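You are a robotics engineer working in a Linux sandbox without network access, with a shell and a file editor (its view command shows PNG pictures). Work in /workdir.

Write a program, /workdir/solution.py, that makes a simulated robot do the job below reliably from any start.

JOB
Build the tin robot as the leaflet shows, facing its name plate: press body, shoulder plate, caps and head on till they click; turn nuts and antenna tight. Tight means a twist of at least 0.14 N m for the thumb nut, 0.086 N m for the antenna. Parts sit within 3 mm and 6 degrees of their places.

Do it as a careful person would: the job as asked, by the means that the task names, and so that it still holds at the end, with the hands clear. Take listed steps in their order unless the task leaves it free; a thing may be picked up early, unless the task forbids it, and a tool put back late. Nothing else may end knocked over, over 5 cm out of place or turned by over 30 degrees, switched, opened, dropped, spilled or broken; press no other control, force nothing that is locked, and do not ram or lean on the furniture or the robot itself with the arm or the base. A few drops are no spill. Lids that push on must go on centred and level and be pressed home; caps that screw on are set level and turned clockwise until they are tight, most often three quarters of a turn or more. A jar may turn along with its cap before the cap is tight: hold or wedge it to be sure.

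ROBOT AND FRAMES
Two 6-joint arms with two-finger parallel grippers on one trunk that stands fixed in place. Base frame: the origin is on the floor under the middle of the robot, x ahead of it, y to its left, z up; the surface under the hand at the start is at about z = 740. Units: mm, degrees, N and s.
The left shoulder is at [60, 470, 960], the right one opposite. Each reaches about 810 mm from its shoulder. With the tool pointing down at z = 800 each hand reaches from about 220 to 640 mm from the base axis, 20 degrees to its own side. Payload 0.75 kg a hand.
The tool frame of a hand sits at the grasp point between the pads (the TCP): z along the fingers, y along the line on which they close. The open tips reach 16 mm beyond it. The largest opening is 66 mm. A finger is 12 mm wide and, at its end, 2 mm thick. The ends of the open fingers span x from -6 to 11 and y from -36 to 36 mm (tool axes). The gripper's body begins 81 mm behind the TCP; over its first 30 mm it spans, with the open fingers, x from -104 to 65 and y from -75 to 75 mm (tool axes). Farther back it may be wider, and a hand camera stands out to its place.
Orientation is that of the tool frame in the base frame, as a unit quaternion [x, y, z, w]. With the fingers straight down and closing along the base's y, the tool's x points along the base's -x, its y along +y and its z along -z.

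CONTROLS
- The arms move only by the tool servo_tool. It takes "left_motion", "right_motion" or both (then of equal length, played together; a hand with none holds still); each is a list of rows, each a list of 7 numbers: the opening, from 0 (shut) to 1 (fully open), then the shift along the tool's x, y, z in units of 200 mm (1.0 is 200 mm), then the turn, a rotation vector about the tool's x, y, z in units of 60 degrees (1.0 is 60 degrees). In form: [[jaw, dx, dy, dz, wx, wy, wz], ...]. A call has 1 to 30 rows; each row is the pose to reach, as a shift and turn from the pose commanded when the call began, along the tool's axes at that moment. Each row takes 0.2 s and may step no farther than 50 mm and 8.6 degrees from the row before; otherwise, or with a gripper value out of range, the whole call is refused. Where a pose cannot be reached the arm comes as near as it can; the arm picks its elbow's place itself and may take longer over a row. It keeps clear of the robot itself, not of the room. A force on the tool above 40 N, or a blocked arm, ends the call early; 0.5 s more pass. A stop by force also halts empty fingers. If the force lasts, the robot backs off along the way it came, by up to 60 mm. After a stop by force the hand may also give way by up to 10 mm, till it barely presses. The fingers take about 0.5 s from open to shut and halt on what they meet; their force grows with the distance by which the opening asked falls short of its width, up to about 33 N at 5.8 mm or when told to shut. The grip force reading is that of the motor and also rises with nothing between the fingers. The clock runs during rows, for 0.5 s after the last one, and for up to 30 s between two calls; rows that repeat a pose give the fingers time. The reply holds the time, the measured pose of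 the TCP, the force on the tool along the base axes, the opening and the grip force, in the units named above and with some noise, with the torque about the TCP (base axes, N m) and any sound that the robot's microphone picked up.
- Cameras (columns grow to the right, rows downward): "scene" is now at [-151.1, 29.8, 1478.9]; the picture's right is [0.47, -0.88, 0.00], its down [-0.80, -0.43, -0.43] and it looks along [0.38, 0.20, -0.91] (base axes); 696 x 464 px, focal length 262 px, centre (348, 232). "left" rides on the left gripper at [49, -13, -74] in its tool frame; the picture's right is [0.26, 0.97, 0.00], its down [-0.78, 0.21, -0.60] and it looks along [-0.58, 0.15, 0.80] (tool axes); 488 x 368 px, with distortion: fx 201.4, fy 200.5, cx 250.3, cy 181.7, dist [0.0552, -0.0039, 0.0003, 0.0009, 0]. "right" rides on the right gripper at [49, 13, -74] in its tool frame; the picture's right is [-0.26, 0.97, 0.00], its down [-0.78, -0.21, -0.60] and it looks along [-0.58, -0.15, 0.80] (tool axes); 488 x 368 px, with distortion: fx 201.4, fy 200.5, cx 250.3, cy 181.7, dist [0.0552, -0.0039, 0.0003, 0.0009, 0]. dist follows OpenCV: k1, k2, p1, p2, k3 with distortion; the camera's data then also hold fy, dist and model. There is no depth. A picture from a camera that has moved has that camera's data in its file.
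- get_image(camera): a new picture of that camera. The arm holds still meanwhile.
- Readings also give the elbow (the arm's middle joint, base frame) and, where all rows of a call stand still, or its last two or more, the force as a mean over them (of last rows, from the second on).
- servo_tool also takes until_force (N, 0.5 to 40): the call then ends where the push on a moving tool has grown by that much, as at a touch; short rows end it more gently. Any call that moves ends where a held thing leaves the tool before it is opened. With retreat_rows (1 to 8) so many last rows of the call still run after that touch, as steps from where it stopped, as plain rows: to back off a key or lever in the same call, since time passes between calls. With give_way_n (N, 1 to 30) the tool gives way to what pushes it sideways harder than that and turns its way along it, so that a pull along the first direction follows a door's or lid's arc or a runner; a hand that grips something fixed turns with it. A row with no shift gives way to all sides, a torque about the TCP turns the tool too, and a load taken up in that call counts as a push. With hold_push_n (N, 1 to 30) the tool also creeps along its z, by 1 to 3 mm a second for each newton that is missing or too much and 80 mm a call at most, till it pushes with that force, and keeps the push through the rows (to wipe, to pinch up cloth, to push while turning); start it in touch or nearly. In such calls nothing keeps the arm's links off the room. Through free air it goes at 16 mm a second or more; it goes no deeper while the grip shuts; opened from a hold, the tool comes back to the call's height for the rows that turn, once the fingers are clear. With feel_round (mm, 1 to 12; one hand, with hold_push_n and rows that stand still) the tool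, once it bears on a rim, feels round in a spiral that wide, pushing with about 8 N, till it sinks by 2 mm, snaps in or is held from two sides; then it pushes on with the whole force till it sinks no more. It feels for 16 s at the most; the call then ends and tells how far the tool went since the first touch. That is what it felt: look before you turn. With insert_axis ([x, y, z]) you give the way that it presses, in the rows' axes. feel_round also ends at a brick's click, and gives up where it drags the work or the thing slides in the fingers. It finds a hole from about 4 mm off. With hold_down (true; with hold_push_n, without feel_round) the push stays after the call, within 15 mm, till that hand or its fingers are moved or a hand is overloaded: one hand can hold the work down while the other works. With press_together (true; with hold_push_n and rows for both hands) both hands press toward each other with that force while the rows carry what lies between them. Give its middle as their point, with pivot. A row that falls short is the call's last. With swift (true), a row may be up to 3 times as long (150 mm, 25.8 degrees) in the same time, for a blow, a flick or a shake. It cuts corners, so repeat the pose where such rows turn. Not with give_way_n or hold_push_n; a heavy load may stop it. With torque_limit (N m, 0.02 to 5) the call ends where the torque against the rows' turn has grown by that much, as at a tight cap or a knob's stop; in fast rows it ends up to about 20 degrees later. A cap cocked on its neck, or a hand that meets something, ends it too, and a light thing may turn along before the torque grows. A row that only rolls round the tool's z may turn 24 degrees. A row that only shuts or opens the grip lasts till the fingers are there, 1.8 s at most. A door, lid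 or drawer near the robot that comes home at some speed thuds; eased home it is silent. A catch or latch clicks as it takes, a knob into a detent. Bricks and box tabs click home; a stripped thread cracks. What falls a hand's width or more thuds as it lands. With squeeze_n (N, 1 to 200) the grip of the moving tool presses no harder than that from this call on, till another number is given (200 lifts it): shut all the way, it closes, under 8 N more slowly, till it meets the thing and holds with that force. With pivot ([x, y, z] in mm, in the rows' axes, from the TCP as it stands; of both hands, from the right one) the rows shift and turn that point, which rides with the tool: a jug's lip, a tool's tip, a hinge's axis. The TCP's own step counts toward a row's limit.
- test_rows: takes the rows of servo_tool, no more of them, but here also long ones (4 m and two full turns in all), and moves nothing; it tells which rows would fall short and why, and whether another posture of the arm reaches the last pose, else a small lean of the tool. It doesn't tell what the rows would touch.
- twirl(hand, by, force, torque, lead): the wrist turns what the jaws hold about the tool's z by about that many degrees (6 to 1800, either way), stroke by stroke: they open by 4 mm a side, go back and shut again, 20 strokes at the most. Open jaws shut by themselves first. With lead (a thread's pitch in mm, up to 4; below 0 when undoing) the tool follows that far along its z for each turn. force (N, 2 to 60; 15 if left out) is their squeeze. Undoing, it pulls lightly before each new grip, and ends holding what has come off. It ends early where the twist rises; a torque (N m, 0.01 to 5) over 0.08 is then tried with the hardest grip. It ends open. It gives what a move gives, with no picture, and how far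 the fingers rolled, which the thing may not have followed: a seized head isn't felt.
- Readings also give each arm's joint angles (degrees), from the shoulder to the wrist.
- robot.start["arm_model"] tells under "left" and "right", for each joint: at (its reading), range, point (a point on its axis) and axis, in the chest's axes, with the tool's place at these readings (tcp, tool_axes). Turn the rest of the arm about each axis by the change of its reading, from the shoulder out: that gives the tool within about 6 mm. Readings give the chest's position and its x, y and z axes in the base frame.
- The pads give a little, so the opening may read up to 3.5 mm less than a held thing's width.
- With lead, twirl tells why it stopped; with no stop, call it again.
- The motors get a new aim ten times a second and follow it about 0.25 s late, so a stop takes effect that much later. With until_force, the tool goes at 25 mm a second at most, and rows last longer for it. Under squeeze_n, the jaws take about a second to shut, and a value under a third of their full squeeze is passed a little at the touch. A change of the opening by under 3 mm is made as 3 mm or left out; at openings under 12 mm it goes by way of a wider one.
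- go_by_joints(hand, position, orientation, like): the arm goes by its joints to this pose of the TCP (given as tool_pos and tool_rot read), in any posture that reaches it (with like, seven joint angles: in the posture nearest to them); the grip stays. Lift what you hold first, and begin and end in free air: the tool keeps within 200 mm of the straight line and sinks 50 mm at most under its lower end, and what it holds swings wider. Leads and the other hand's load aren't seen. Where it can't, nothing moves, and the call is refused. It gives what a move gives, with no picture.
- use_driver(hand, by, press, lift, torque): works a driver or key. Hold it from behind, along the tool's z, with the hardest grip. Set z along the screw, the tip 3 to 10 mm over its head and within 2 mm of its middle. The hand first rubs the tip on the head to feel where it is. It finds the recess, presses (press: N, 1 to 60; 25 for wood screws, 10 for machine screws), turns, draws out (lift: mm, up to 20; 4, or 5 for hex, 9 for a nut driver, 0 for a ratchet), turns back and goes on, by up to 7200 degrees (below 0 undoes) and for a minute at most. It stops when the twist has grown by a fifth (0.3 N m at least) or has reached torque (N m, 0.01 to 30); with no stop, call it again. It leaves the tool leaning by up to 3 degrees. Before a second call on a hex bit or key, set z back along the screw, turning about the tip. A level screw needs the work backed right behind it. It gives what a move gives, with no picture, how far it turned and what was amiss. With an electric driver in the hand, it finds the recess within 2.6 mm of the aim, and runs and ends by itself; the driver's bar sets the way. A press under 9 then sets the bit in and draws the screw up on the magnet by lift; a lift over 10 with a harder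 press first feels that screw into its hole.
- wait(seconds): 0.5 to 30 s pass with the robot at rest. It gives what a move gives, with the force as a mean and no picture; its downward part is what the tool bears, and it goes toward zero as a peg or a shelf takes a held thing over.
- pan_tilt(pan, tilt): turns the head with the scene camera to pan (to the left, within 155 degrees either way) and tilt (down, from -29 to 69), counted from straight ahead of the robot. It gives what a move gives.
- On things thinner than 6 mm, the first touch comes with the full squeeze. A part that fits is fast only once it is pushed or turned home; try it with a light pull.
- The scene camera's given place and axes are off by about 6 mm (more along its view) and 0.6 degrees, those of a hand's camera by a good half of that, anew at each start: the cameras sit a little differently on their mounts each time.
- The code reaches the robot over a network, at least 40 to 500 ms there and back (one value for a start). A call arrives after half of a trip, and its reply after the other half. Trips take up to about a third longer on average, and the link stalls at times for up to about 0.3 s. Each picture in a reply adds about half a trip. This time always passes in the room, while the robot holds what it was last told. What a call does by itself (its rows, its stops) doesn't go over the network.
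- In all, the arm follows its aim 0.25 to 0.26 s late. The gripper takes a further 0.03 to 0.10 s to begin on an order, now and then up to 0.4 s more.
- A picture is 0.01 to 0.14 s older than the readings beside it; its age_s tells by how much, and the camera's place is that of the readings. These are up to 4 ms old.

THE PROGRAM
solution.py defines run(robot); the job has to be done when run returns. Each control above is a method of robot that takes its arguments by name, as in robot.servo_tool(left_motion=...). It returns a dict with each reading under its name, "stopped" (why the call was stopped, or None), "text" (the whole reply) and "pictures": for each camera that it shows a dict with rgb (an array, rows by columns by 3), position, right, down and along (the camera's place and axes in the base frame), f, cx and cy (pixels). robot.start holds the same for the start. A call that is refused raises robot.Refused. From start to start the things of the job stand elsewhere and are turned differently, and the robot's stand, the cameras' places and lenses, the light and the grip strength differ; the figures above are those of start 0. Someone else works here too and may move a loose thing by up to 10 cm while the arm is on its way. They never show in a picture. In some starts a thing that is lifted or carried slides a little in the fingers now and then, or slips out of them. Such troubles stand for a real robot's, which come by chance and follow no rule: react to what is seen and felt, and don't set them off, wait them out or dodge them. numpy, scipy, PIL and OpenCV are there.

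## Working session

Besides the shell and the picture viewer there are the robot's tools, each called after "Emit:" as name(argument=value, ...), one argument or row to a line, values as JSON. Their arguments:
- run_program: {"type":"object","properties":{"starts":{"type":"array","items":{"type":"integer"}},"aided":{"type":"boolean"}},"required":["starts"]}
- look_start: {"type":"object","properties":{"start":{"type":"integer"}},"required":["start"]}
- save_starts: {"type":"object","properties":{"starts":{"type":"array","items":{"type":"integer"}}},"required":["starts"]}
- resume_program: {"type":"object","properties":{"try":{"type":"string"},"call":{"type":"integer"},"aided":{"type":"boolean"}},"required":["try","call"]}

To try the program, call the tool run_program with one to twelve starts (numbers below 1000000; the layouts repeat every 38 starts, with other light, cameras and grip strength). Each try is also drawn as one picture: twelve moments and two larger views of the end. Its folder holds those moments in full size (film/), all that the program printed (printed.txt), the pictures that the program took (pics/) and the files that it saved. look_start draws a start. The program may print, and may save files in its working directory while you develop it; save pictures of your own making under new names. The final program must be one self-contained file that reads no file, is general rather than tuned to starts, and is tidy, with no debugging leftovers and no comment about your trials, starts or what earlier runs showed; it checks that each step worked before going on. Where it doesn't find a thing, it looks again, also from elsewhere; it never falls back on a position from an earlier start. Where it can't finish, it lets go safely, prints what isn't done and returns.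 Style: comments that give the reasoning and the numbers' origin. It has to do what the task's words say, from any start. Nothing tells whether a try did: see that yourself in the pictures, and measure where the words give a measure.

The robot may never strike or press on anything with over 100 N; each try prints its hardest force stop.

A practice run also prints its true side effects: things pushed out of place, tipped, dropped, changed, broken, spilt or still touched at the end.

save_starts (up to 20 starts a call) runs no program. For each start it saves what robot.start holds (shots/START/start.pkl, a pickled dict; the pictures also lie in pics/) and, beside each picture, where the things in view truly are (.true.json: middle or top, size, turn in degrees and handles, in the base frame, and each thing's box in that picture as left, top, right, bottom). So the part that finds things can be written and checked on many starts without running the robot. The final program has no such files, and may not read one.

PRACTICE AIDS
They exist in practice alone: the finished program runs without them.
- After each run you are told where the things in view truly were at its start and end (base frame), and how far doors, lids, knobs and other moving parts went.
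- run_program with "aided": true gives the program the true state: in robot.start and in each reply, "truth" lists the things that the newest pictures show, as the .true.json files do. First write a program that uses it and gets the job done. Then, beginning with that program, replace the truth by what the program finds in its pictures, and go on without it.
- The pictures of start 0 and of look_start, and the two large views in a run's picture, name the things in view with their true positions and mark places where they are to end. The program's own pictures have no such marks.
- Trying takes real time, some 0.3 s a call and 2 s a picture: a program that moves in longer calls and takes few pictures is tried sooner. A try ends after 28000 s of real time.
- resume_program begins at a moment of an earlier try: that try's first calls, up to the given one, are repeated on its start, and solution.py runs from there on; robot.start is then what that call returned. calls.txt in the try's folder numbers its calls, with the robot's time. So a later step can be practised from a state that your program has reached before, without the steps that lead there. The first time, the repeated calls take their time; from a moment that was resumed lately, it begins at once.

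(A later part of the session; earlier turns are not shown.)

```bash
cd /workdir && cat src/h_handle.py
```

```text
# ---------------------------------------------------------------------------
# Picking parts up and setting them down, till the left hand holds one as it is to go on.
# ---------------------------------------------------------------------------

PAD = np.array([3.0, 0.0, 12.2])    # The middle of the pads in the tool's axes, 4 mm from the fingertips.
STEEPEST = 56                       # With more lean than this, the cameras come down to the table.


class Grip:
    """Two faces to take a part by. A grip that isn't `final` only serves to move or turn the part.

    A `flat` grip is for a thin part that has fallen over: the fingertips' corners take it by its edges.
    With it, the part has to be let go `short` of its place, as the fingers are in the way."""

    def __init__(self, centre, axis, width, final=True, room=22.0, pad=PAD, flat=False, short=0.0):
        self.centre, self.axis, self.width, self.final = np.array(centre, float), axis, width, final
        self.room, self.pad, self.flat, self.short = room, pad, flat, short


ON_AXIS = PAD * [0, 1, 1]           # What is to be twirled has to sit on the wrist's axis.
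GRIPS = {
    # A rod slips out of the narrow fingertips when the stand is slid, so it is taken 16 mm deeper, and aslant.
    'stand': [Grip((s * 22, 6, 41), X, 5.6, room=14, pad=PAD - 16 * Z) for s in BOTH],
    'foot': [Grip((0, 0, 9), Y, 56.4), Grip((0, 0, 9), X, 31.4, False)],
    'leg': [Grip((0, 0, 36), X, 24), Grip((0, 0, 41), X, 24, False, pad=PAD + 1.5 * Z)],
    'hip': [Grip((0, 0, 9.8), Y, 45.1, room=12), Grip((0, 0, 2.5), Y, 56, False)],
    'nut': [Grip((0, 0, 8.5), X, 19.4, pad=ON_AXIS)],
    # The body lies on its only side that is narrow enough for the fingers, so it is turned by a side wall.
    'body': [Grip((0, 0, 62), Y, 56)] + [Grip((x, y, z), X, 4, False, 18) for y, z, x in product((-12, 12), (66, 6), (-38, 38))],
    'motor': [Grip((0, 0, 30), X, 35.2), Grip((0, 0, 30), Y, 25.3), Grip((0, 0, 17), X, 35.2, False),
              Grip((0, 0, 17), Y, 25.3, False)],
    # Held at the outer end of its wing, the key leaves room for a hand that leans over the body.
    'key': [Grip((2, 0, 4), Y, 3.8), Grip((6, 0, 9), Y, 3.8), Grip((0, 0, 10), X, 25.4, room=14, flat=True, short=11.5)],
    'panel': [Grip((0, 0, 30), Y, 3.8), Grip((0, 0, 29), X, 55.8, flat=True)],
    'shoulder': [Grip((0, 0, 29), Y, 11.8), Grip((0, 0, 29), X, 11.8)],
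    'arm': [Grip((0, 0, 8.5), X, 20.8), Grip((0, -30, 8), X, 14.3, False)],
    'cap': [Grip((0, 0, 6.5), X, 21)],
    'ring': [Grip((0, 0, 6), X, 29.8)],
    # The pads have to cover the head's round ears, or they slide off them.
    # Lying, it can also be taken by its top and bottom, above its rod.
    'head': [Grip((0, 0, 28), Y, 41.6), Grip((0, 0, 20.3), X, 53.8, False, pad=PAD - 5 * Z)]
    + [Grip((*spot, 18.5), Z, 37, False) for spot in ((0, 11), (0, -11), (12, 0), (-12, 0))],
    'crown': [Grip((0, 0, 6), X, 31.4), Grip((0, 0, 3.5), X, 31.4, False)],
    'antenna': [Grip((0, 0, 8.5), X, 17.4, pad=ON_AXIS)],
}


class Grasp:
    """A grip with a direction for the hand; H is the tool's pose in the part's frame.

    The hand is spun about the part's z, skewed off the faces, and tilted about the line that it shuts on.
    A slewed grasp is also turned off the faces about the direction `up`; it only serves to fetch a far part nearer."""

    def __init__(self, grip, spin, tilt, skew=0, slew=0, up=Z, room=None):
        self.grip, self.spin, self.tilt, self.skew, self.slew = grip, spin, tilt, skew, slew
        pole = X if grip.axis is Z else Z
        self.across = turn(pole, spin)[:3, :3] @ grip.axis
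        axes = turn(up, slew)[:3, :3] @ np.c_[np.cross(self.across, -pole), self.across, -pole]
        self.H = pose(grip.centre, axes) @ turn(X, skew) @ turn(Y, tilt) @ shift(*-grip.pad)
        self.gape = min(grip.width / math.cos(slew * RAD) + (room or grip.room) + 0.3 * abs(slew), Arm.FULL)


@cache
def grasps(kind):
    spins = range(0, 360, ROUND if REPEAT.get(kind) == ROUND or kind == 'stand' else 180)
    # What stands in the rack can't be turned, but has some play in its slot; a skew gives 20 mm more reach.
    skews = (0, -6, 6) if kind in RACKED else (0,)
    tilts = [*range(-170, 181, 10), -55, -45, 45, 55]
    return [Grasp(grip, spin, tilt, skew) for grip in GRIPS[kind] for spin in spins for tilt in tilts for skew in skews
            if not grip.flat or abs(tilt) >= 40 and not skew]


class Handler(Finder):
    BACK = 45.0     # The hand looks from this far before a grasp, and leaves by as much.

    def tool_for(self, P, grasp):
        """The tool's pose for a grasp, lifted where a fingertip would come within 1.3 mm of the table."""
        T = P @ grasp.H
        lowest = apply(T, [(x, y * grasp.grip.width / 2, 16.2) for x in (-1.3, 8.6) for y in BOTH])[:, 2].min()
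        return raised(T, np.clip(TABLE_Z + 1.3 - lowest, 0, 7 if grasp.grip.flat else 3))

    def room(self, arm, part, P, grasp, obstacles):
        """The readings for a grasp of the part at P, and the least gap on the way in; None if it can't be done."""
        T = self.tool_for(P, grasp)
        q = arm.posture(T)
        if q is None:
            return None
        way = [q] + [arm.posture(U, q, 2.0) for U in (T @ shift(0, 0, -20), T @ shift(0, 0, -self.BACK), raised(T, 30))]
        if any(p is None for p in way):
            return None
        gape = grasp.gape
        balls = np.concatenate([arm.balls(p, gape) for p in way[:3]])
        if balls[:, 2].min() < TABLE_Z + 1.5 or part.shape.gaps(apply(inv(P), balls[:, :3]), balls[:, 3]).min() < 0:
            return None
        # The fingertips may come close to the table; for this test they are lifted off it.
        balls[:, 2] = np.maximum(balls[:, 2], np.where(balls[:, 3] < 5, TABLE_Z + 12, 0))
        gap = self.gaps(arm, balls, obstacles, ()).min()
        return (q, gap) if gap > 2.5 else None

    def holds(self, arm, part, P, obstacles, options):
        """Yields those of the grasps that the arm can take the part by, with their costs; upright and near ones first."""
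        if not options:
            return
        tools = P @ np.array([g.H for g in options])
        wrists = tools[:, :3, 3] - tools[:, :3, 2] * arm.linkage.hand - arm.linkage.shoulder
        lean, span = np.degrees(np.arccos(np.clip(-tools[:, 2, 2], -1, 1))), np.linalg.norm(wrists, axis=1)
        # The camera is best on the shoulder's side of the hand, where the wrist's roll is in its middle.
        roll = np.abs(wrap(np.degrees(np.arctan2(-tools[:, 1, 0], -tools[:, 0, 0]) - np.arctan2(wrists[:, 1], wrists[:, 0]))))
        costs = lean + 0.1 * roll + 0.3 * np.maximum(span - 560, 0) + 0.2 * np.maximum(300 - span, 0)
        costs += [6 * abs(grasp.skew) + abs(grasp.slew) + 3 * GRIPS[part.kind].index(grasp.grip)
                  + 100 * grasp.grip.flat for grasp in options]
        for k in np.argsort(costs):
            if lean[k] < STEEPEST and span[k] < 605 and abs(tools[k, 2, 1]) < 0.2:
                found = self.room(arm, part, P, options[k], obstacles)
                if found:
                    yield costs[k] + 3 * max(10 - found[1], 0), options[k]

    def best_holds(self, arm, part, obstacles, options, count=8):
        return sorted(islice(self.holds(arm, part, part.T, obstacles, options), count), key=lambda hold: hold[0])

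    def spots(self, part, arm, obstacles):
        """Free places on the table for the part: near it, and well within the left arm's reach."""
        grid = np.stack(np.meshgrid(np.arange(200, 720, 15.0), np.arange(-600, 850, 15.0)), -1).reshape(-1, 2)
        radius = np.linalg.norm(np.sort(part.shape.high - part.shape.low)[1:]) / 2
        grid = grid[self.beyond_table(grid) < -min(radius, 35) - 20]
        P, gaps = np.c_[grid, np.full(len(grid), TABLE_Z + 10)], np.full(len(grid), 30.0)
        for T, shape in obstacles:
            gaps = np.minimum(gaps, shape.gaps(apply(inv(T), P), np.full(len(P), radius)))
        reach, own = (np.linalg.norm(grid - a.linkage.shoulder[:2], axis=1) for a in (self.left, arm))
        costs = (0.15 * np.linalg.norm(grid - part.centre[:2], axis=1) - 2 * gaps + np.maximum(reach - 520, 0)
                 + 0.5 * np.maximum(320 - reach, 0) + 0.3 * np.maximum(own - 560, 0))
        chosen = []
        for k in np.argsort(costs):
            if gaps[k] > 10 and own[k] < 720 and all(np.linalg.norm(grid[k] - spot) > 35 for spot in chosen):
                chosen.append(grid[k])
                if len(chosen) == 30:
                    break
        return chosen

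    def places(self, arm, part, grasp, up, spot, obstacles):
        """Yields the poses in which the arm can set the part down from this grasp, with `up` upward."""
        if grasp.H[:3, 2] @ up > -math.cos(STEEPEST * RAD):
            return
        options = []
        for yaw in range(0, 360, 20):
            P = shift(*spot) @ turn(Z, yaw) @ resting(part.shape, up)
            T = P @ grasp.H
            if np.linalg.norm(T[:3, 3] - T[:3, 2] * arm.linkage.hand - arm.linkage.shoulder) < 605:
                q = arm.posture(T)
                if q is not None:
                    options.append((abs(q[3]) + 0.3 * abs(q[5]) + 2 * max(45 - q[2], 0) + max(30 - q[4], 0), yaw, P))
        for _, _, P in sorted(options)[:10]:
            found = self.room(arm, part, P, grasp, obstacles)
            if found and found[1] > 6:
                yield P

    def next_move(self, part, finals, keep_out=(), ignored=()):
        """The arm and the grasp for the part's next move, and where to set it down (None: it stays in the hand).

        `finals` are the grasps that the part can go on with. With `keep_out`, it only has to leave those shapes.
        Returns None if no move gains anything."""
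        obstacles = self.obstacles([part, part.host, *ignored])
        if not keep_out:
            for _, grasp in self.best_holds(self.left, part, obstacles, finals):
                return self.left, grasp, None
        up, later, every = part.T[2, :3], self.obstacles([part]) + list(keep_out), grasps(part.kind)
        righting = [grasp for grasp in every if grasp.H[2, 2] < -math.cos(52 * RAD)]

        def upright(grasp, lean=40):
            # Where the hand would have to lean by over 45 degrees, the part is set down aslant and rocks upright.
            way = -grasp.H[:3, 2]
            return turn(np.cross(Z, way), angle_between(way, Z) - lean)[:3, 2] if way[2] < 0.7 else Z

        def can(arms, P, options):
            return any(next(self.holds(arm, part, P, later, options), None) for arm in arms)

        def nearer(P):
            reach, was = (np.linalg.norm((T[:3, 3] - self.left.linkage.shoulder)[:2]) for T in (P, part.T))
            return up[2] < 0.9 or bool(keep_out) or reach < was - 40 or can([self.left], P, every[::7]) and not can([self.left], part.T, every)

        # In the order of how much a move gains: which grasps serve, which way is up then, and what must hold there.
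        aims = [(righting, upright, lambda P: can([self.left], P, finals)), (righting, upright, nearer)]
        if part.kind in RACKED and up[2] < 0.9:
            aims = [(every, lambda grasp: up, lambda P: can([self.left], P, finals))]
        if up[2] < -0.5:
            # What lies upside down is first set on its side; what can't stand there, aslant on an edge, to tip upright.
            lean = 52 if len(RESTS[part.kind]) == 2 else 40
            aims.append(([g for g in every if 0.5 < g.H[2, 2] < 0.65], lambda grasp: upright(grasp, lean), lambda P: True))
        if up[2] < 0.9:
            aims.append((every, lambda grasp: up, lambda P: can(self.arms, P, righting)))
        slewed = (Grasp(g.grip, g.spin, g.tilt, 0, slew, up) for g in every for slew in (0, -15, 15, -30, 30, -45, 45)
                  if abs(g.across @ up) < 0.1 and g.H[:3, 2] @ up < -0.5 and (part.kind not in RACKED or not slew) and part.host is None)
        aims.append((slewed, lambda grasp: up, lambda P: can(self.arms, P, righting)))
        for options, upward, serves in aims:
            options = list(options)
            picks = [(cost, arm, grasp) for arm in self.arms for cost, grasp in self.best_holds(arm, part, obstacles, options)]
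            # A hand that leans reaches farther, so such grasps are tried too, after the best.
            picks += [(cost + 100, arm, grasp) for arm in self.arms for cost, grasp in
                      self.best_holds(arm, part, obstacles, [g for g in options if abs(g.tilt) >= 30], 4)]
            spots = {arm: self.spots(part, arm, later) for arm in {pick[1] for pick in picks}}
            for first, last in ((0, 4), (4, 30)):
                for _, arm, grasp in sorted(picks, key=lambda pick: pick[0]):
                    for spot in spots[arm][first:last]:
                        tries = 1 if REPEAT.get(part.kind) == ROUND and upward(grasp) is Z else 5
                        for P in islice(self.places(arm, part, grasp, upward(grasp), spot, later), tries):
                            if serves(settled(part.shape, P)):
                                return arm, grasp, P
        return None

    def sight(self, arm, part, search):
        """Measures a loose part from where the hand is."""
        self.belief.loosen(part.guess, [1, 1, 0, 0, 0, 1.5] if part.host is None else np.full(6, 0.3))
        together = [part] + [other for other in self.parts if other.root is part.root and other is not part]
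        if self.look([arm], together, reaches=(8, 4, 2), search=search)[part] < FOUND + 0.1:
            if part.built and part.host:
                raise Trouble('the %s is not seen in its place' % part.kind)
            self.seek(arm, part)
        part.doubted = False

    def close_on(self, arm, part, grasp):
        """Grips the part. Returns False, with the hand still empty, if the part isn't where it was."""
        planned, grip = part.T, grasp.grip
        self.park(arm.other)
        self.travel(arm, arm.posture(self.tool_for(planned, grasp) @ shift(0, 0, -self.BACK), None, 0.5), Arm.FULL)
        for search in (24, 0, 0):
            before = part.T
            self.sight(arm, part, search)
            T = self.tool_for(part.T, grasp)
            if (np.linalg.norm(part.centre - apply(planned, part.shape.centre)) > 25
                    or not self.room(arm, part, part.T, grasp, self.obstacles([part, part.host]))):
                return False
            change = to_step(inv(before) @ part.T)
            if np.linalg.norm(change[:3]) < 3 and np.linalg.norm(change[3:]) < 6:
                break
            arm.glide(T @ shift(0, 0, -35))
        part.ups = RESTS[part.kind]
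        # On a part that lies flat, the fingertips brush the table.
        T = raised(T, -2 * grip.flat)
        arm.land(T @ shift(0, 0, -30), T, 5, grasp.gape, not grip.flat)
        miss = to_step(inv(T) @ arm.T)
        note('  grasp miss', miss, arm.force, arm.bias)
        if miss[2] < -4 - grip.flat:
            arm.glide(T @ shift(0, 0, -self.BACK))
            raise Trouble('the fingers met something on the way to the %s' % part.kind)
        arm.grip(0)
        for height in (2, 4):
            # Fingers that stay too wide have caught a wider step of the part, just below the grip.
            if arm.opening > grip.width + 1.5 and not grasp.slew and not grip.flat:
                note('  too wide', arm.opening)
                arm.grip(grasp.gape)
                arm.land(raised(T, height + 8), raised(T, height), 3)
                arm.grip(0)
        # The pads give, so the opening reads up to 3.5 mm under the width.
        if not max(grip.width - 5, 0.3) < arm.opening < (grasp.gape - 3 if grasp.slew else grip.width + 1.5):
            width = arm.opening
            arm.grip(grasp.gape)
            arm.glide(arm.T @ shift(0, 0, -self.BACK))
            raise Trouble('the fingers shut to %.1f mm on the %s' % (width, part.kind))
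        return True

    def pick(self, arm, part, grasp):
        part.misses += 1
        if not self.close_on(arm, part, grasp):
            return False
        # The shutting fingers centre the part and square it up.
        held, grip = inv(arm.T) @ part.T, grasp.grip
        middle, across = apply(held, grip.centre), held[:3, :3] @ grasp.across
        squared = turn(np.cross(across, Y), angle_between(across, Y) * (0.6 if grasp.slew and grip.width > 5 else 1))
        held = shift(middle[0], 0, middle[2]) @ squared @ shift(*-middle) @ held
        self.put(part, arm, held, [1.2, 0.3, 0.8, 1.5, 2, 1], grip.pad)
        arm.grasp = grasp
        arm.glide(raised(arm.T, 30), step=10)
        self.gauge([arm], part)
        part.misses = 0
        return True

    def empty(self, arm):
        width = arm.grasp.grip.width
        return arm.opening < max(min(width - 6, 0.7 * width), 0.3)

    def gauge(self, viewers, part, beside=(), enough=0.62):
        """Measures how the part sits in the hand. Till `enough` of its edges are found, it tries slides and swings."""
        arm = part.host
        if self.empty(arm):
            raise Trouble('the %s has left the fingers' % part.kind)
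        if arm.grasp.slew:
            return
        for viewer in viewers:
            viewer.shoot()
        self.belief.loosen(part.guess, [0.6, 0.1, 0.6, 0.5, 1, 0.3])
        start, results = self.belief.save(), []
        slides = [(0, 0, 0)] + [(x, z, a) for a in (0, -12, 12) for x, z in ((0, 4), (4, 2), (-4, 2), (0, 8), (0, -4))]
        for x, z, angle in slides:
            self.belief.restore(start)
            if results:
                self.belief.loosen(part.guess, [2, 0.5, 2, 2, 6, 2])
                part.guess.move([x, 0, z, 0, angle, 0])
            results.append((self.fit(viewers, [part, *beside], (8, 4, 2))[part], self.belief.save()))
            if results[-1][0] > enough:
                break
            if len(results) == 1 and part in self.hidden:
                return
        found, best = max(results, key=lambda result: result[0] + 0.08 * (result is results[0]))
        self.belief.restore(best)
        note('  in hand', to_step(arm.grasp.H @ inv(arm.T) @ part.T), arm.opening)
        if found < FOUND:
            raise Trouble('the %s is not seen in the fingers' % part.kind)

    def let_go(self, arm, gape, back):
        arm.grip(gape)
        arm.glide(arm.T @ shift(0, 0, -back), step=12)

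    def lowered(self, arm, P):
        """The part's pose P, turned about the upright so that the hand keeps the heading that was planned for it."""
        M = P @ arm.grasp.H @ inv(arm.T) @ arm.held.T @ inv(P)
        middle = shift(*apply(P, arm.held.shape.centre))
        return middle @ turn(Z, heading([M[0, 0] + M[1, 1], M[1, 0] - M[0, 1]])) @ inv(middle) @ P

    def feel_down(self, arm):
        """Lowers a part that sits in the fingers nobody knows how, till it keeps the soft arm from following."""
        top, part = arm.T, arm.held
        for depth in range(4, 60, 4):
            arm.glide(raised(top, -depth), step=4)
            if arm.T[2, 3] > top[2, 3] - depth + 3:
                break
        note('  felt down', depth, arm.force)
        self.lose(part)
        self.let_go(arm, arm.opening + 20, self.BACK)

    def set_down(self, arm, P):
        part = arm.held
        self.park(arm.other)
        start = arm.posture(raised(self.lowered(arm, P) @ inv(part.T) @ arm.T, 25), None, 0.5)
        if start is None:
            raise Trouble('the %s can not be set down as it is held' % part.kind)
        self.travel(arm, start)
        try:
            self.gauge([arm], part)
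        except Trouble:
            if not self.empty(arm):
                self.feel_down(arm)
            raise
        P = self.lowered(arm, P)
        T = P @ inv(part.T) @ arm.T
        # It is aimed 1 mm into the table, so that the part surely stands before the fingers open.
        arm.land(raised(T, 15), raised(T, -1), 3, free=False)
        note('  set down miss', to_step(inv(T) @ arm.T), arm.force)
        P = shift(*((part.centre - apply(P, part.shape.centre)) * [1, 1, 0])) @ P
        self.lay(part, settled(part.shape, P), 2, 3 + abs(arm.grasp.slew) / 2)
        self.let_go(arm, arm.grasp.gape, self.BACK)
        if 0.17 < part.T[2, 2] < (1.1 if part.kind in RACKED else 0.9):
            point = part.centre
            self.lose(part)
            self.inspect(point)
            if not part.guess:
                raise Trouble('the %s was not seen again after it tipped over' % part.kind)

    def put_away(self, arm):
        """Sets down what the hand holds, with as little turning as may be."""
        part, obstacles = arm.held, self.obstacles()
        ups = sorted([Z, *RESTS[part.kind]], key=lambda up: -up @ part.T[2, :3])
        for up, spot in product(ups, self.spots(part, arm, obstacles)):
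            for P in self.places(arm, part, arm.grasp, up, spot, obstacles):
                return self.set_down(arm, P)
        raise Trouble('there is no place to set the %s down' % part.kind)

    def shove(self, point, radius):
        """Pushes a thing that can't be made out or gripped with the fingertips, so that it comes to lie in the open."""
        obstacles, options = self.obstacles(), []
        for arm, yaw in product(self.arms, range(0, 360, 30)):
            frame = shift(*point[:2], TABLE_Z) @ turn(Z, yaw)
            end = apply(frame, [[30 + radius, 0, 10]])
            if arm.held or self.beyond_table(end[0]) > -40:
                continue
            crowded = -min(shape.gaps(apply(inv(T), end), np.array([radius]))[0] for T, shape in obstacles)
            # Chance keeps a second try from being the same as the first.
            cost = 2 * crowded + 0.3 * abs(np.linalg.norm(end - arm.linkage.shoulder) - 480) + 30 * np.random.random()
            # The fingertips pass 6 mm over the table, or as far over the stand's plate.
            for height, half, pitch, lean in product((6, 21), (0, 180), (0, -20, 20, -40, 40), (0, -25, 25)):
                hand = shift(0, 0, height) @ turn(X, lean) @ downward(np.zeros(3), half, pitch) @ shift(-3.6, 0, -16.2)
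                path = [frame @ shift(x, 0, z) @ hand for x, z in ((-radius - 12, 60), (-radius - 12, 0), (0, 0), (30, 0), (20, 60))]
                options.append((cost + abs(pitch) + abs(lean) + 3 * height, arm, path))
        for _, arm, path in sorted(options, key=lambda option: option[0]):
            way = [arm.posture(T) for T in path]
            if all(q is not None and np.abs(q - way[0]).max() < 50 for q in way) and all(
                    self.gaps(arm, arm.balls(q, 12), obstacles, ()).min() > 2 for q in way):
                note('shove', arm.side, point, path[3][:3, 3] - path[2][:3, 3], path[2][:3, 2:])
                self.park(arm.other)
                self.travel(arm, way[0], 12)
                arm.glide(*path[1:], step=8)
                return

    def loose(self):
        return [part for part in self.parts if part.host is None and not part.built and part.kind != 'rack']

    def upright_grasps(self, part):
        return [g for g in grasps(part.kind) if g.grip.final and not g.tilt]

    def make_room(self, part, finals, keep_out):
        """Moves away a loose neighbour that keeps the hands from the part. Returns False if there is none."""
        others = [other for other in self.loose() if other is not part]
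        move = self.next_move(part, finals, keep_out, others)
        hands_room = [(shift(*part.centre[:2], TABLE_Z), Shape(rod(360, 0, 100, BLACK)))]
        for other in others if move else []:
            if not self.room(move[0], part, part.T, move[1], [(other.T, other.shape)]):
                note('blocker', other.kind, other.centre)
                self.fetch(other, self.upright_grasps(other), [*keep_out, *hands_room], False)
                return True
        return False

    def fetch(self, part, finals, keep_out=(), may_clear=True):
        """Moves the part till the left hand holds it by a final grasp, or till it has left the shapes `keep_out`."""
        for _ in range(8):
            stubborn = part.misses > 2 and part.host is None
            move = None if stubborn else self.next_move(part, finals, keep_out)
            if move is None:
                if may_clear and not stubborn and self.make_room(part, finals, keep_out):
                    continue
                if part.host is None:
                    self.lose(part)
                    self.shove(part.whence, part.shape.radius)
                    part.misses = 0
                raise Trouble('no hand can get at the %s' % part.kind)
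            arm, grasp, place = move
            note('move', part.kind, arm.side, grasp.grip.centre, grasp.spin, grasp.tilt, grasp.slew, part.centre, place is not None and place[:3, 3])
            if self.pick(arm, part, grasp):
                if place is None:
                    return
                self.set_down(arm, place)
                if keep_out:
                    return
        raise Trouble('the %s could not be brought to hand' % part.kind)
```

```bash
cd /workdir && cat src/g_find.py src/j_job.py
```

```text
# ---------------------------------------------------------------------------
# Finding the parts: the scene camera shows where something lies, and a hand's camera what it is.
# ---------------------------------------------------------------------------

def grown(mask, by):
    return cv2.dilate(mask.astype(np.uint8), cv2.getStructuringElement(cv2.MORPH_ELLIPSE, (2 * by + 1,) * 2)) > 0


def opened(mask, size):
    """The mask without what is thinner than `size` pixels."""
    return ndimage.grey_opening(mask, size)


def islands(mask):
    """The mask's connected pieces, the largest first, each as an array of pixels (column, row)."""
    labels, count = ndimage.label(mask, np.ones((3, 3)))
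    return sorted((np.argwhere(labels == k + 1)[:, ::-1] for k in range(count)), key=len, reverse=True)


def posed(family, P):
    return [(P @ T, shape) for T, shape in family]


class View:
    """A picture with its camera's pose C, for comparing whole areas of colour."""

    def __init__(self, picture, C):
        self.picture, self.C, self.gains = picture, C, {}
        self.grid = np.dstack(np.meshgrid(np.arange(picture.width), np.arange(picture.height)))
        self.rays = (picture.rays(self.grid) @ C[:3, :3].T).reshape(picture.height, picture.width, 3)
        # A hole or a small black thing takes on the hue round it, but it is darker than any shadow.
        light = picture.tint[..., 2]
        self.pit = ramp(ndimage.grey_closing(light, 13) - light, 0.3, 0.7)
        self.bare = ramp(np.hypot(*np.moveaxis(picture.tint[..., :2], 2, 0)), 0.16, 0.07) * ramp(light, -1.3, -0.9) * (1 - self.pit)
        self.green = self.bare > 0.4

    def ground(self, uv, height=0.0):
        """Where the pixels lie on a level this far above the table."""
        rays = self.picture.rays(uv) @ self.C[:3, :3].T
        return self.C[:3, 3] + rays * (TABLE_Z + height - self.C[2, 3]) / np.minimum(rays[:, 2:], -0.05)

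    def pixels(self, points):
        return self.picture.project(apply(inv(self.C), points))

    def paint(self, bodies, window=np.s_[:, :], margin=0.0):
        """The colours that these posed shapes would show in a window of the picture; -1 where there is none."""
        rays = self.rays[window].reshape(-1, 3)
        depth, colours = (TABLE_Z - 10 - self.C[2, 3]) / np.minimum(rays[:, 2], -1e-6), np.full(len(rays), -1)
        for T, shape in bodies:
            d, c = (shape if margin else shape.painted).cast(apply(inv(T), self.C[:3, 3]), rays @ T[:3, :3], margin)
            colours[d < depth] = c[d < depth]
            depth = np.minimum(depth, d)
        return colours.reshape(self.rays[window].shape[:2])

    def window(self, bodies, samples=999):
        """The part of the picture that holds the shapes, thinned out to about so many samples a side."""
        uv = self.pixels(np.concatenate([apply(T, shape.vertices) for T, shape in bodies]))
        low, high = (np.clip(c, 0, [self.picture.width, self.picture.height]).astype(int) for c in (uv.min(0) - 1, uv.max(0) + 2))
        step = 1 + (high - low).max() // samples
        return np.s_[low[1]:high[1]:step, low[0]:high[0]:step]

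    def gain(self, colour):
        """What a pixel says for a shape that has this colour there: 1.3 if it has it too, -1 if it is bare table."""
        if colour not in self.gains:
            like = self.picture.likeness
            if colour == HOLE:
                # A hole shows its dark wall or the table, but not the bright paint round it.
                gain = 0.3 + np.maximum(1 - np.max([like(c) for c in (RED, BLUE, YELLOW, ORANGE)], axis=0), self.pit)
            elif colour == BLACK:
                gain = 0.3 + np.maximum(like(colour), self.pit) - 1.3 * self.bare
            else:
                # Steel mirrors the table, so the table's colour says less against it.
                gain = 0.3 + like(colour) * (1 - self.pit) - (0.7 if colour == STEEL else 1.3) * self.bare
            self.gains[colour] = gain.astype(np.float32)
        return self.gains[colour]


class Draft:
    """One answer to what a blob is: a part with its riders, at the pose P."""

    def __init__(self, part, family, rest, P):
        self.part, self.family, self.rest, self.P = part, family, rest, P

    def settle(self, view, blob):
        """Slides the draft to where it explains the most. Returns False if its size or main colour rules it out."""
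        # The first pass only centres it, since its size in the picture changes with its place.
        for nudges in ([0], np.linspace(-0.4, 0.4, 9)):
            bodies = posed(self.family, self.P)
            window = view.window(bodies, 3 * len(nudges) + 10)
            colours, area = view.paint(bodies, window), window[0].step ** 2
            uv, colours = view.grid[window][colours >= 0], colours[colours >= 0]
            main = np.bincount(np.r_[colours, TABLE]).argmax()
            # Of a steel part, the blob may hold no more than the face that doesn't mirror the table.
            if not (0.35 < len(uv) * area / len(blob) < (5 if main == STEEL else 2.8)
                    and view.picture.likeness(main)[blob[:, 1], blob[:, 0]].mean() > 0.12):
                return False
            shifts = blob.mean(0) - uv.mean(0) + np.array(list(product(nudges, nudges))) * math.sqrt(len(uv) * area)
            gains = area * sum(sample(view.gain(c), uv[colours == c][:, None] + shifts).sum(0) for c in np.unique(colours))
            self.gain = gains.max()
            self.move(view, view.pixels(apply(self.P, self.part.shape.centre)) + shifts[gains.argmax()], self.P)
        return True

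    def move(self, view, uv, P):
        """Lays the draft on the table with its middle at a pixel, turned as P is."""
        M = P @ inv(self.rest)
        spot = view.ground(uv, apply(self.rest, self.part.shape.centre)[2] - TABLE_Z)[0]
        self.P = shift(*spot[:2]) @ turn(Z, heading([M[0, 0] + M[1, 1], M[1, 0] - M[0, 1]])) @ self.rest

    def sharpen(self, view, fingers):
        """Fits the draft's edges, with some freedom off the table for a camera that isn't calibrated yet."""
        middle = shift(*apply(self.P, self.part.shape.centre))
        guess = Guess(middle)
        sightings = [Sighting(view.picture, shape, [inv(view.C), guess, inv(middle) @ T]) for T, shape in posed(self.family, self.P)]
        Belief((guess, [4, 4, 5, 2, 2, 9])).fit(sightings + fingers, (8, 4, 2))
        self.support = max(s.support for s in sightings)
        self.show(view, guess.value @ inv(middle) @ self.P)

    def show(self, view, fitted):
        """Paints the draft at the pose that was fitted, and sums up what the picture says for it."""
        self.fitted, bodies = fitted, posed(self.family, fitted)
        self.move(view, view.pixels(apply(fitted, self.part.shape.centre)), fitted)
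        window = view.window(bodies)
        self.colours = np.full(view.green.shape, -1)
        self.colours[window] = view.paint(bodies, window)
        self.gain = sum(view.gain(c)[self.colours == c].sum() for c in np.unique(self.colours) if c >= 0)
        self.quality = self.gain / 1.3 / max((self.colours >= 0).sum(), 1)
        return self

    def reversed(self, view):
        """The draft turned end for end within the same outline, so that only its marks can tell the two apart."""
        middle = self.part.shape.centre
        fitted = self.fitted @ shift(*middle) @ turn(self.rest[2, :3], 180) @ shift(*-middle)
        return Draft(self.part, self.family, self.rest, None).show(view, fitted)

    def same(self, other):
        if other.rest is not self.rest:
            return False
        repeat = REPEAT.get(self.part.kind, 360) if abs(self.rest[2, 2]) > 0.9 else 180 if self.part.kind in ENDS_ALIKE else 360
        return abs(wrap(heading((self.P @ inv(other.P))[:3, 0]) * 360 / repeat)) * repeat / 360 < 20

    def lead_over(self, other, view):
        """How many pixels speak for this draft against the other, leaving out slivers along the edges."""
        differ = opened(self.colours != other.colours, 2)
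        own, rival = self.colours[differ], other.colours[differ]
        # Brightness counts for a third, as it changes with the shade.
        mine, theirs, seen = (tint * [1, 1, 0.3] for tint in (TINTS[own], TINTS[rival], view.picture.tint[differ]))
        votes = ((2 * seen - mine - theirs) * (mine - theirs)).sum(1) / (((mine - theirs) ** 2).sum(1) + 1e-6)
        holes = (own == HOLE) * 1 - (rival == HOLE)
        return np.where(holes, holes * (2 * view.pit[differ] - 1), np.clip(votes, -1, 1)).sum()


class Finder(Scene):
    # Till the parts are found, the hands stay above the tallest of them, the stand's rods.
    UNKNOWN = (shift(500, 0, TABLE_Z), Shape(box(1000, 2000, 0, 100, BLACK)))
    SURE = 12       # A wrong draft leads by a few pixels at the most.
    sought = ()     # The parts that the last search did not find.
    puzzles = ()    # The places at which it saw something that it could not make out.
    scene_error = np.eye(4)     # The scene camera's true pose in the frame of its given one.

    def family(self, root):
        return [(inv(root.T) @ part.T, part.shape) for part in self.kit if part.root is root]

    def missing(self):
        return [part for part in self.kit if part.host is None and not part.guess]

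    def identify(self, view, blob, fingers):
        """The draft that explains the blob best, with its lead over the next best; None if there is none."""
        ways = {(part.kind, *(up.round(1) + 0)): (part, up) for part in self.kit if part.host is None for up in part.ups}
        drafts = []
        for part, up in ways.values():
            family, rest = self.family(part), resting(part.shape, up)
            for yaw in range(0, REPEAT.get(part.kind, 360) if abs(up[2]) > 0.9 else 360, 15):
                draft = Draft(part, family, rest, None)
                draft.move(view, blob.mean(0), turn(Z, yaw) @ rest)
                if draft.settle(view, blob):
                    drafts.append(draft)
                elif yaw == 0:
                    break
        best = []
        for draft in sorted(drafts, key=lambda draft: -draft.gain):
            if (sum(other.rest is draft.rest for other in best) < 4 and len(best) < 12 + 3 * len(draft.part.ups)
                    and draft.gain > 0.4 * max([other.gain for other in best] + [0]) and not any(map(draft.same, best))):
                best.append(draft)
        for draft in best:
            draft.sharpen(view, fingers)
        best = sorted((draft for draft in best if draft.support > 0.45), key=lambda draft: -draft.gain)
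        best[1:1] = [draft.reversed(view) for draft in best[:1]]
        best = [draft for k, draft in enumerate(best) if not any(map(draft.same, best[:k]))]
        for draft in best:
            draft.lead = min((draft.lead_over(other, view) for other in best if other is not draft), default=99)
        note_drafts(view, blob, best)
        return max(best, key=lambda draft: draft.lead, default=None)

    def beyond_table(self, points):
        return (points[..., :2] @ self.table[:, :2].T + self.table[:, 2]).max(-1)

    def scan(self, arm, point, hunches):
        """Finds what the arm's last picture shows besides the known parts.

        A thing that is partly hidden, or that could as well be another, waits for a better view. If there
        is such a thing near the point, its place is returned, and what it seems to be is added to `hunches`."""
        picture, C = arm.picture, arm.T @ arm.mount.value
        known = sorted((part for part in self.parts if not isinstance(part.root.host, Arm)
                        and 0 < apply(inv(C), part.centre)[2] < 330
                        and picture.inside(picture.project(apply(inv(C), part.centre)))), key=lambda part: -part.shape.radius)
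        if known:
            found = self.fit([arm], known, (8, 4, 2), 20)
            for part in known:
                if part.host is None and not part.built and part not in self.hidden:
                    if part.doubted and found[part] < FOUND:
                        note('  phantom', part.kind, part.centre)
                        self.forget(part)
                    part.doubted = found[part] < FOUND + 0.15 * part.doubted
            known = [part for part in known if part.root.guess and (found[part] > FOUND or part in self.hidden or part.built)]
        view, fingers = View(picture, arm.T @ arm.mount.value), self.fingers(arm, arm)
        hiding = [(view.C @ follow(s.chain)[0], s.shape) for s in fingers]
        blocked = grown(view.paint(hiding, margin=1.0) >= 0, 3) | ~picture.inside(view.grid, 2)
        # The leaflet's place is known only roughly, so its outline is taken from the picture: a wide area without green.
        behind = (view.paint(self.fixtures[:2], margin=15.0) >= 0) & grown(opened(~opened(view.green, 5), 35), 3)
        behind |= self.beyond_table(view.ground(view.grid)).reshape(blocked.shape) > 60
        rest = ~view.green & ~blocked & ~behind & (view.paint([(part.T, part.shape) for part in known], margin=3.0) < 0)
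        tried = []

        def blobs(mask):
            for blob in islands(opened(mask, 2)):
                spot = view.ground(blob.mean(0), 12)[0]
                # The smallest part covers 200 square millimetres, and steel may show only by half.
                if (len(blob) > 30 and len(blob) * (apply(inv(view.C), spot)[2] / picture.f[0]) ** 2 > 100
                        and np.linalg.norm(spot - view.C[:3, 3]) < 330 and self.beyond_table(spot) < 10):
                    yield blob, spot, np.linalg.norm(view.ground(blob, 12) - point, axis=1).min() < 35

        # Things that overlap in the picture are told apart by their colours.
        for colour in (None, BLUE, RED, YELLOW, WOOD, BLACK, None):
            for blob, spot, wanted in blobs(rest if colour is None else rest & (picture.likeness(colour) > 0.5)):
                if not self.missing() or any(np.linalg.norm(spot - other) < 8 for other in tried):
                    continue
                tried.append(spot)
                draft = self.identify(view, blob, fingers)
                # A piece of a large part can look like a small one, so a small one has to be seen whole.
                if (not draft or draft.lead <= self.SURE and not wanted
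                        or not picture.inside(view.pixels(apply(draft.fitted, draft.part.shape.vertices))).all()
                        or grown(blocked, 1)[draft.colours >= 0].mean() > 0.2 * (draft.part.shape.radius > 45)):
                    continue
                part = self.adopt(arm, draft, known)
                if part and draft.lead > self.SURE:
                    known += [member for member in self.kit if member.root is part]
                    rest &= ~grown(draft.colours >= 0, 3)
                    note('  found', part.kind, part.centre, part.T[2, :3], heading(part.T[:3, 0]))
                elif part:
                    hunches.append((draft.lead, part, part.T))
                    self.forget(part)
< truncated lines 254-302 >
...a arm: np.linalg.norm(point - arm.linkage.shoulder) + 120 * self.parked(arm))
        hunches, aslant, views = [], (30, 20, 10, 0, 40), 0
        angles = [((0, 25, -25), (0, 12, 25, 40)), ((60, 40), aslant), ((-60, -40), aslant),
                  ((0, 15, -15), aslant), ((130, 100), aslant), ((-130, -100), aslant)]
        for arm, (yaws, pitches) in product(arms, angles[aside:]):
            q = self.viewpoint(arm, point, yaws, pitches) if views < 6 else None
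            if q is not None:
                self.park(arm.other)
                self.travel(arm, q, Arm.FULL)
                arm.shoot()
                note_view(self, arm, point)
                point, views = self.scan(arm, point, hunches), views + 1
                if point is None:
                    return
        self.puzzles = [*self.puzzles, point]
        for _, part, T in sorted(hunches, key=lambda hunch: -hunch[0])[:1]:
            if not part.guess:
                note('  hunch', part.kind, T[:3, 3])
                self.lay(part, T, 6, 4)

    def overview(self):
        """A picture of the whole table, with the pixels that the arms cover."""
        picture = Picture(self.robot.get_image(camera='scene')['pictures']['scene'])
        view = View(picture, picture.read @ self.scene_error)
        view.arms = np.zeros_like(view.green)
        for *centre, radius in np.concatenate([arm.balls() for arm in self.arms]):
            way = centre - view.C[:3, 3]
            view.arms |= view.rays @ unit(way) > math.cos((radius + 25) / np.linalg.norm(way))
        return view

    def map_table(self, view):
        """The table is the hull of the largest green area, and the leaflet the largest white area on it."""
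        top = cv2.convexHull(islands(opened(view.green, 3))[0].astype(np.int32))
        self.table = ConvexHull(view.ground(top)[:, :2]).equations
        tint = view.picture.tint
        white = (tint[..., 0] + tint[..., 1] > 0.15) & (np.abs(tint[..., 0] - tint[..., 1]) < 0.2) & (tint[..., 2] > 0.05)
        white &= cv2.fillConvexPoly(np.zeros(white.shape, np.uint8), top, 1) > 0
        sheet = islands(ndimage.binary_closing(white, np.ones((3, 3))))[0]
        foot = view.ground([(u, sheet[sheet[:, 0] == u, 1].max() + 0.5) for u in np.unique(sheet[:, 0])])
        # Parts in front of the leaflet notch its foot line, so the line that the most points lie on is taken.
        lines = [(a, unit(b - a)) for a, b in zip(foot, foot[len(foot) // 3:])]
        near = max((np.abs(np.cross(way, foot - a)[:, 2]) < 6 for a, way in lines), key=np.sum)
        slope, offset = np.polyfit(foot[near, 1], foot[near, 0], 1)
        y = (foot[near, 1].min() + foot[near, 1].max()) / 2
        self.fixtures[1:] = [(shift(slope * y + offset, y, TABLE_Z) @ turn(Z, -heading([1, slope])), LEAFLET)]

    def calibrate(self, view):
        """The hands' cameras have placed the parts to some 2 mm, which tells where the scene camera truly is."""
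        camera = Guess(view.C)
        Belief((camera, [6, 6, 10, 0.6, 0.6, 0.6])).fit(
            [Sighting(view.picture, part.shape, [Back(camera), part.T]) for part in self.parts], (9, 6, 3, 2))
        self.scene_error = inv(view.picture.read) @ camera.value
        note('scene', to_step(self.scene_error), self.fixtures[1][0][:2, 3])
        self.map_table(View(view.picture, camera.value))
        note('leaflet', self.fixtures[1][0][:2, 3])

    def gone(self, view, part):
        """Whether the scene picture shows bare table where the part should be, give or take 15 mm."""
        bodies = posed(self.family(part), part.T)
        window = view.window(bodies)
        own = view.paint(bodies, window) >= 0
        return own.any() and grown(opened(~view.green, 2), 4)[window][own].mean() < 0.4

    def leads(self, view):
        """Points at which the scene picture shows something besides the known parts."""
        known = view.paint([body for body in self.obstacles() if body is not self.UNKNOWN], margin=9.0) >= 0
        inside = self.beyond_table(view.ground(view.grid)).reshape(known.shape) < -8
        blobs = islands(opened(~view.green & inside & ~known & ~view.arms, 2))
        return [view.ground(blob.mean(0), 12)[0] for blob in blobs if len(blob) > 7]

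    def blind_spots(self, view):
        """Points round which the scene picture doesn't show all of the table, the most hidden first."""
        grid = np.array(list(product(range(220, 800, 95), range(-650, 800, 95), [TABLE_Z + 12])))
        round_about = (grid[:, None] + np.array(list(product(*[range(-45, 46, 15)] * 2, [-12])))).reshape(-1, 3)
        free = self.beyond_table(round_about) < 0
        for T, shape in self.obstacles():
            if shape is not self.UNKNOWN[1]:
                free &= shape.gaps(apply(inv(T), round_about + 5 * Z), np.zeros(len(free))) > 12
        hidden = (sample(~view.green * np.float32(1), view.pixels(round_about)) * free).reshape(len(grid), -1).mean(1)
        return [grid[k] for k in np.argsort(-hidden) if hidden[k] > 0.03]

    def search(self, view, needed):
        """Follows up the scene picture till nothing is missing. A glint can make one part look like another,
        so each is seen twice. Only for `needed` parts does the search go on where the scene camera can't see."""
        visited, checked, self.puzzles = [self.left.T[:3, 3]], [], []

        def fresh(points, done):
            return [p for p in points if cdist([p], done or [Z]).min() > 20
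                    and min(np.linalg.norm((p - arm.linkage.shoulder)[:2]) for arm in self.arms) < 800]

        while True:
            leads = fresh(self.leads(view), visited) if self.missing() else []
            doubted = fresh([part.centre for part in self.parts if part.doubted and part.host is None], checked)
            points = sorted(leads or doubted, key=lambda p: np.linalg.norm(p - visited[-1]))
            if not points and any(part in needed for part in self.missing()):
                points = fresh(self.blind_spots(view), visited)
            if not points:
                return
            note('lead', points[0], len(leads), len(doubted), [part.kind for part in self.missing()][:4])
            aside = bool(doubted and not leads)
            (checked if aside else visited).append(points[0])
            self.inspect(points[0], aside)

    def take_stock(self, needed):
        """Checks that the loose parts are still where they were, and looks for the missing ones."""
        if self.table is not None:
            view = self.overview()
            for part in self.parts:
                if part.host is None and self.gone(view, part):
                    note('gone', part.kind, part.centre)
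                    self.forget(part)
        if not any(part in needed or part not in self.sought for part in self.missing()):
            return
        for arm in self.arms:
            self.park(arm)
        self.left.call('pan_tilt', pan=0, tilt=50)
        view, first = self.overview(), self.scene_error is Finder.scene_error
        if first:
            self.map_table(view)
        self.fixtures.append(self.UNKNOWN)
        try:
            self.search(view, needed)
            if any(part in needed for part in self.missing()):
                self.search(view, needed)
        finally:
            self.fixtures.pop()
        if first:
            self.calibrate(view)
        self.sought = self.missing()
        for part in self.sought:
            self.lose(part)

    def seek(self, arm, part):
        """The part is not where it was thought to be; it may still be in the picture."""
        point, root = part.centre, part.root
        self.forget(root)
        self.scan(arm, point, [])
        if not root.guess:
            raise Trouble('the %s is not where it was' % root.kind)


# ---------------------------------------------------------------------------
# The job: the leaflet's steps in turn, each tried again from a fresh look when it fails.
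# ---------------------------------------------------------------------------

class Job(Builder):
    TRIES = 7

    def choose(self, step):
        """The nearest loose part for the step, after a look at the table."""
        kin = [part for part in self.kit if part.kind == step.kind and not part.built]
        self.take_stock([])
        if not any(part in self.parts for part in kin):
            self.take_stock([part.root for part in kin])
        if not any(part in self.parts for part in kin):
            # What fell may be propped up against something, in a way that no draft explains.
            for point in sorted(self.puzzles, key=lambda point: np.linalg.norm(point - kin[0].root.whence))[:2]:
                self.shove(point, min(kin[0].shape.radius, 40))
            raise Trouble('the %s was not found' % step.kind)
        return min((part for part in kin if part in self.parts), key=lambda part: np.linalg.norm(part.centre - self.left.linkage.shoulder))

    def set_up(self):
        self.take_stock(self.kit)
        if not self.built('stand').guess:
            raise Trouble('the stand was not found')
        self.prepare_site()
        note_stage(self, 'set up')

    def carry_out(self, step):
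        """Takes up the step where the last attempt left it."""
        arm, viewers = self.left, []
        if step.begun:
            self.check_stand()
        step.begun = True
        if not (step.part and step.part.built):
            if not arm.held:
                step.part = self.choose(step)
                self.fetch(step.part, self.final_grasps(step))
                arm.clicked = False
                note_stage(self, 'held ' + step.kind)
            viewers = self.put_on(step)
            if step.finish == 'press':
                self.press(step, self.tool_at(step, 0, self.lead))
            if step.finish == 'screw':
                self.seat(step, [0.3, 0.3, 1, 0.3, 0.3, 1], step.stop)
            else:
                self.leave(step)
        elif step.finish == 'screw':
            if not (self.hover(step) and self.locate(step, [arm])):
                self.look_for(step)
                if not self.hover(step):
                    raise Trouble('the left hand can not get at the %s again' % step.kind)
            self.take_hold(step)
        if step.finish == 'press' and not arm.clicked:
            viewers = []
            self.push_home(step)
        if step.finish == 'screw':
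            self.screw(step)
        elif not self.verify(step, viewers):
            self.look_for(step)
        self.park(self.right)
        step.done = True
        note_stage(self, 'done ' + step.kind)

    def look_for(self, step):
        """The part is not seen in its place. If it isn't on the table either, the light has hidden it."""
        part = step.part
        part.built = False
        self.lose(part)
        self.take_stock([part])
        if part.guess:
            raise Trouble('the %s has fallen off' % part.kind)
        print('The %s is not clearly seen in its place, but it is nowhere else.' % part.kind)
        self.seat(step, [0.7, 0.7, 1.5, 0.7, 0.7, 2.5])

    def straighten(self):
        """Tightening the antenna swings the head round in its neck; the arms have as much play."""
        for step in reversed(self.steps):
            if step.kind in SWINGING:
                self.belief.loosen(step.part.guess, [0.7, 0.7, 0.7, 1, 1, 3])
                self.verify(step, [])

    def back_off(self, arm):
        """Draws an empty hand out from between things, along its fingers if it can."""
        if arm.jaw < arm.opening + 2:
            arm.grip(arm.opening + 12)
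        if self.gaps(arm, arm.balls(), self.obstacles()).min() < 15:
            for T in (arm.T @ shift(0, 0, -35), raised(arm.T, 35)):
                if arm.posture(T, arm.q, 0.5) is not None:
                    arm.glide(T, step=10)
                    break

    def recover(self, thorough):
        """Brings both hands into free air, empty. What came from the rack can't stand, so it is kept at first."""
        step = next((step for step in self.steps if not step.done), None)
        for arm in self.arms:
            part, feeding = arm.held, False
            if part and step and part is step.part and self.built('stand').guess:
                distance, error = self.whereabouts(step)
                feeding = distance < step.gates[0] + self.HOVER + 3 and np.linalg.norm(error[:3]) < 15
            if part and self.empty(arm):
                # What left the fingers over its pins has most likely slid down them; that is checked later.
                if feeding:
                    self.seat(step, [0.7, 0.7, 1.5, 0.7, 0.7, 2.5], step.stop * (step.finish == 'screw'))
                else:
                    self.lose(part)
            if not arm.held:
                self.back_off(arm)
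            elif feeding:
                self.draw_out(step)
        for arm in self.arms:
            if arm.held and (thorough or arm.held.kind not in RACKED):
                self.put_away(arm)

    def check_stand(self):
        """A mishap may have shifted the stand, so an empty hand's camera measures it anew."""
        stand = self.built('stand')
        if not stand.guess:
            self.take_stock([stand])
        if not stand.guess:
            raise Trouble('the stand was not found')
        for arm in self.arms:
            q = None if arm.held else self.viewpoint(arm, stand.centre, (0, 25, -25, 50, -50), (25, 12, 40))
            if q is not None:
                self.park(arm.other)
                self.travel(arm, q, Arm.FULL)
                self.belief.loosen(stand.guess, [3, 3, 0, 0, 0, 3])
                self.sight(arm, stand, 24)
                return

    def attempt(self, action, *arguments):
        for tries in range(self.TRIES):
            try:
                if tries:
                    self.recover(tries > 1)
                return action(*arguments)
            except (Trouble, ArithmeticError, LookupError, StopIteration, ValueError) as trouble:
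                print('Trouble: %s.' % trouble)
                note_error(trouble)
                note_stage(self, 'TROUBLE %s' % trouble)
        raise Trouble('it failed %d times over' % self.TRIES)

    def finish(self):
        self.recover(True)
        for arm in self.arms:
            self.park(arm)

    def run(self):
        try:
            self.attempt(self.set_up)
            for step in self.steps:
                if not step.done:
                    self.attempt(self.carry_out, step)
            self.attempt(self.straighten)
            print('The robot is built.')
        except Trouble as trouble:
            left = [step.kind for step in self.steps if not step.done] or ['the squaring of the head']
            print('Giving up, as %s. Not done: %s.' % (trouble, ', '.join(left)))
        try:
            self.attempt(self.finish)
        except Trouble:
            print('The hands could not be taken clear.')


def run(robot):
    Job(robot).run()
```

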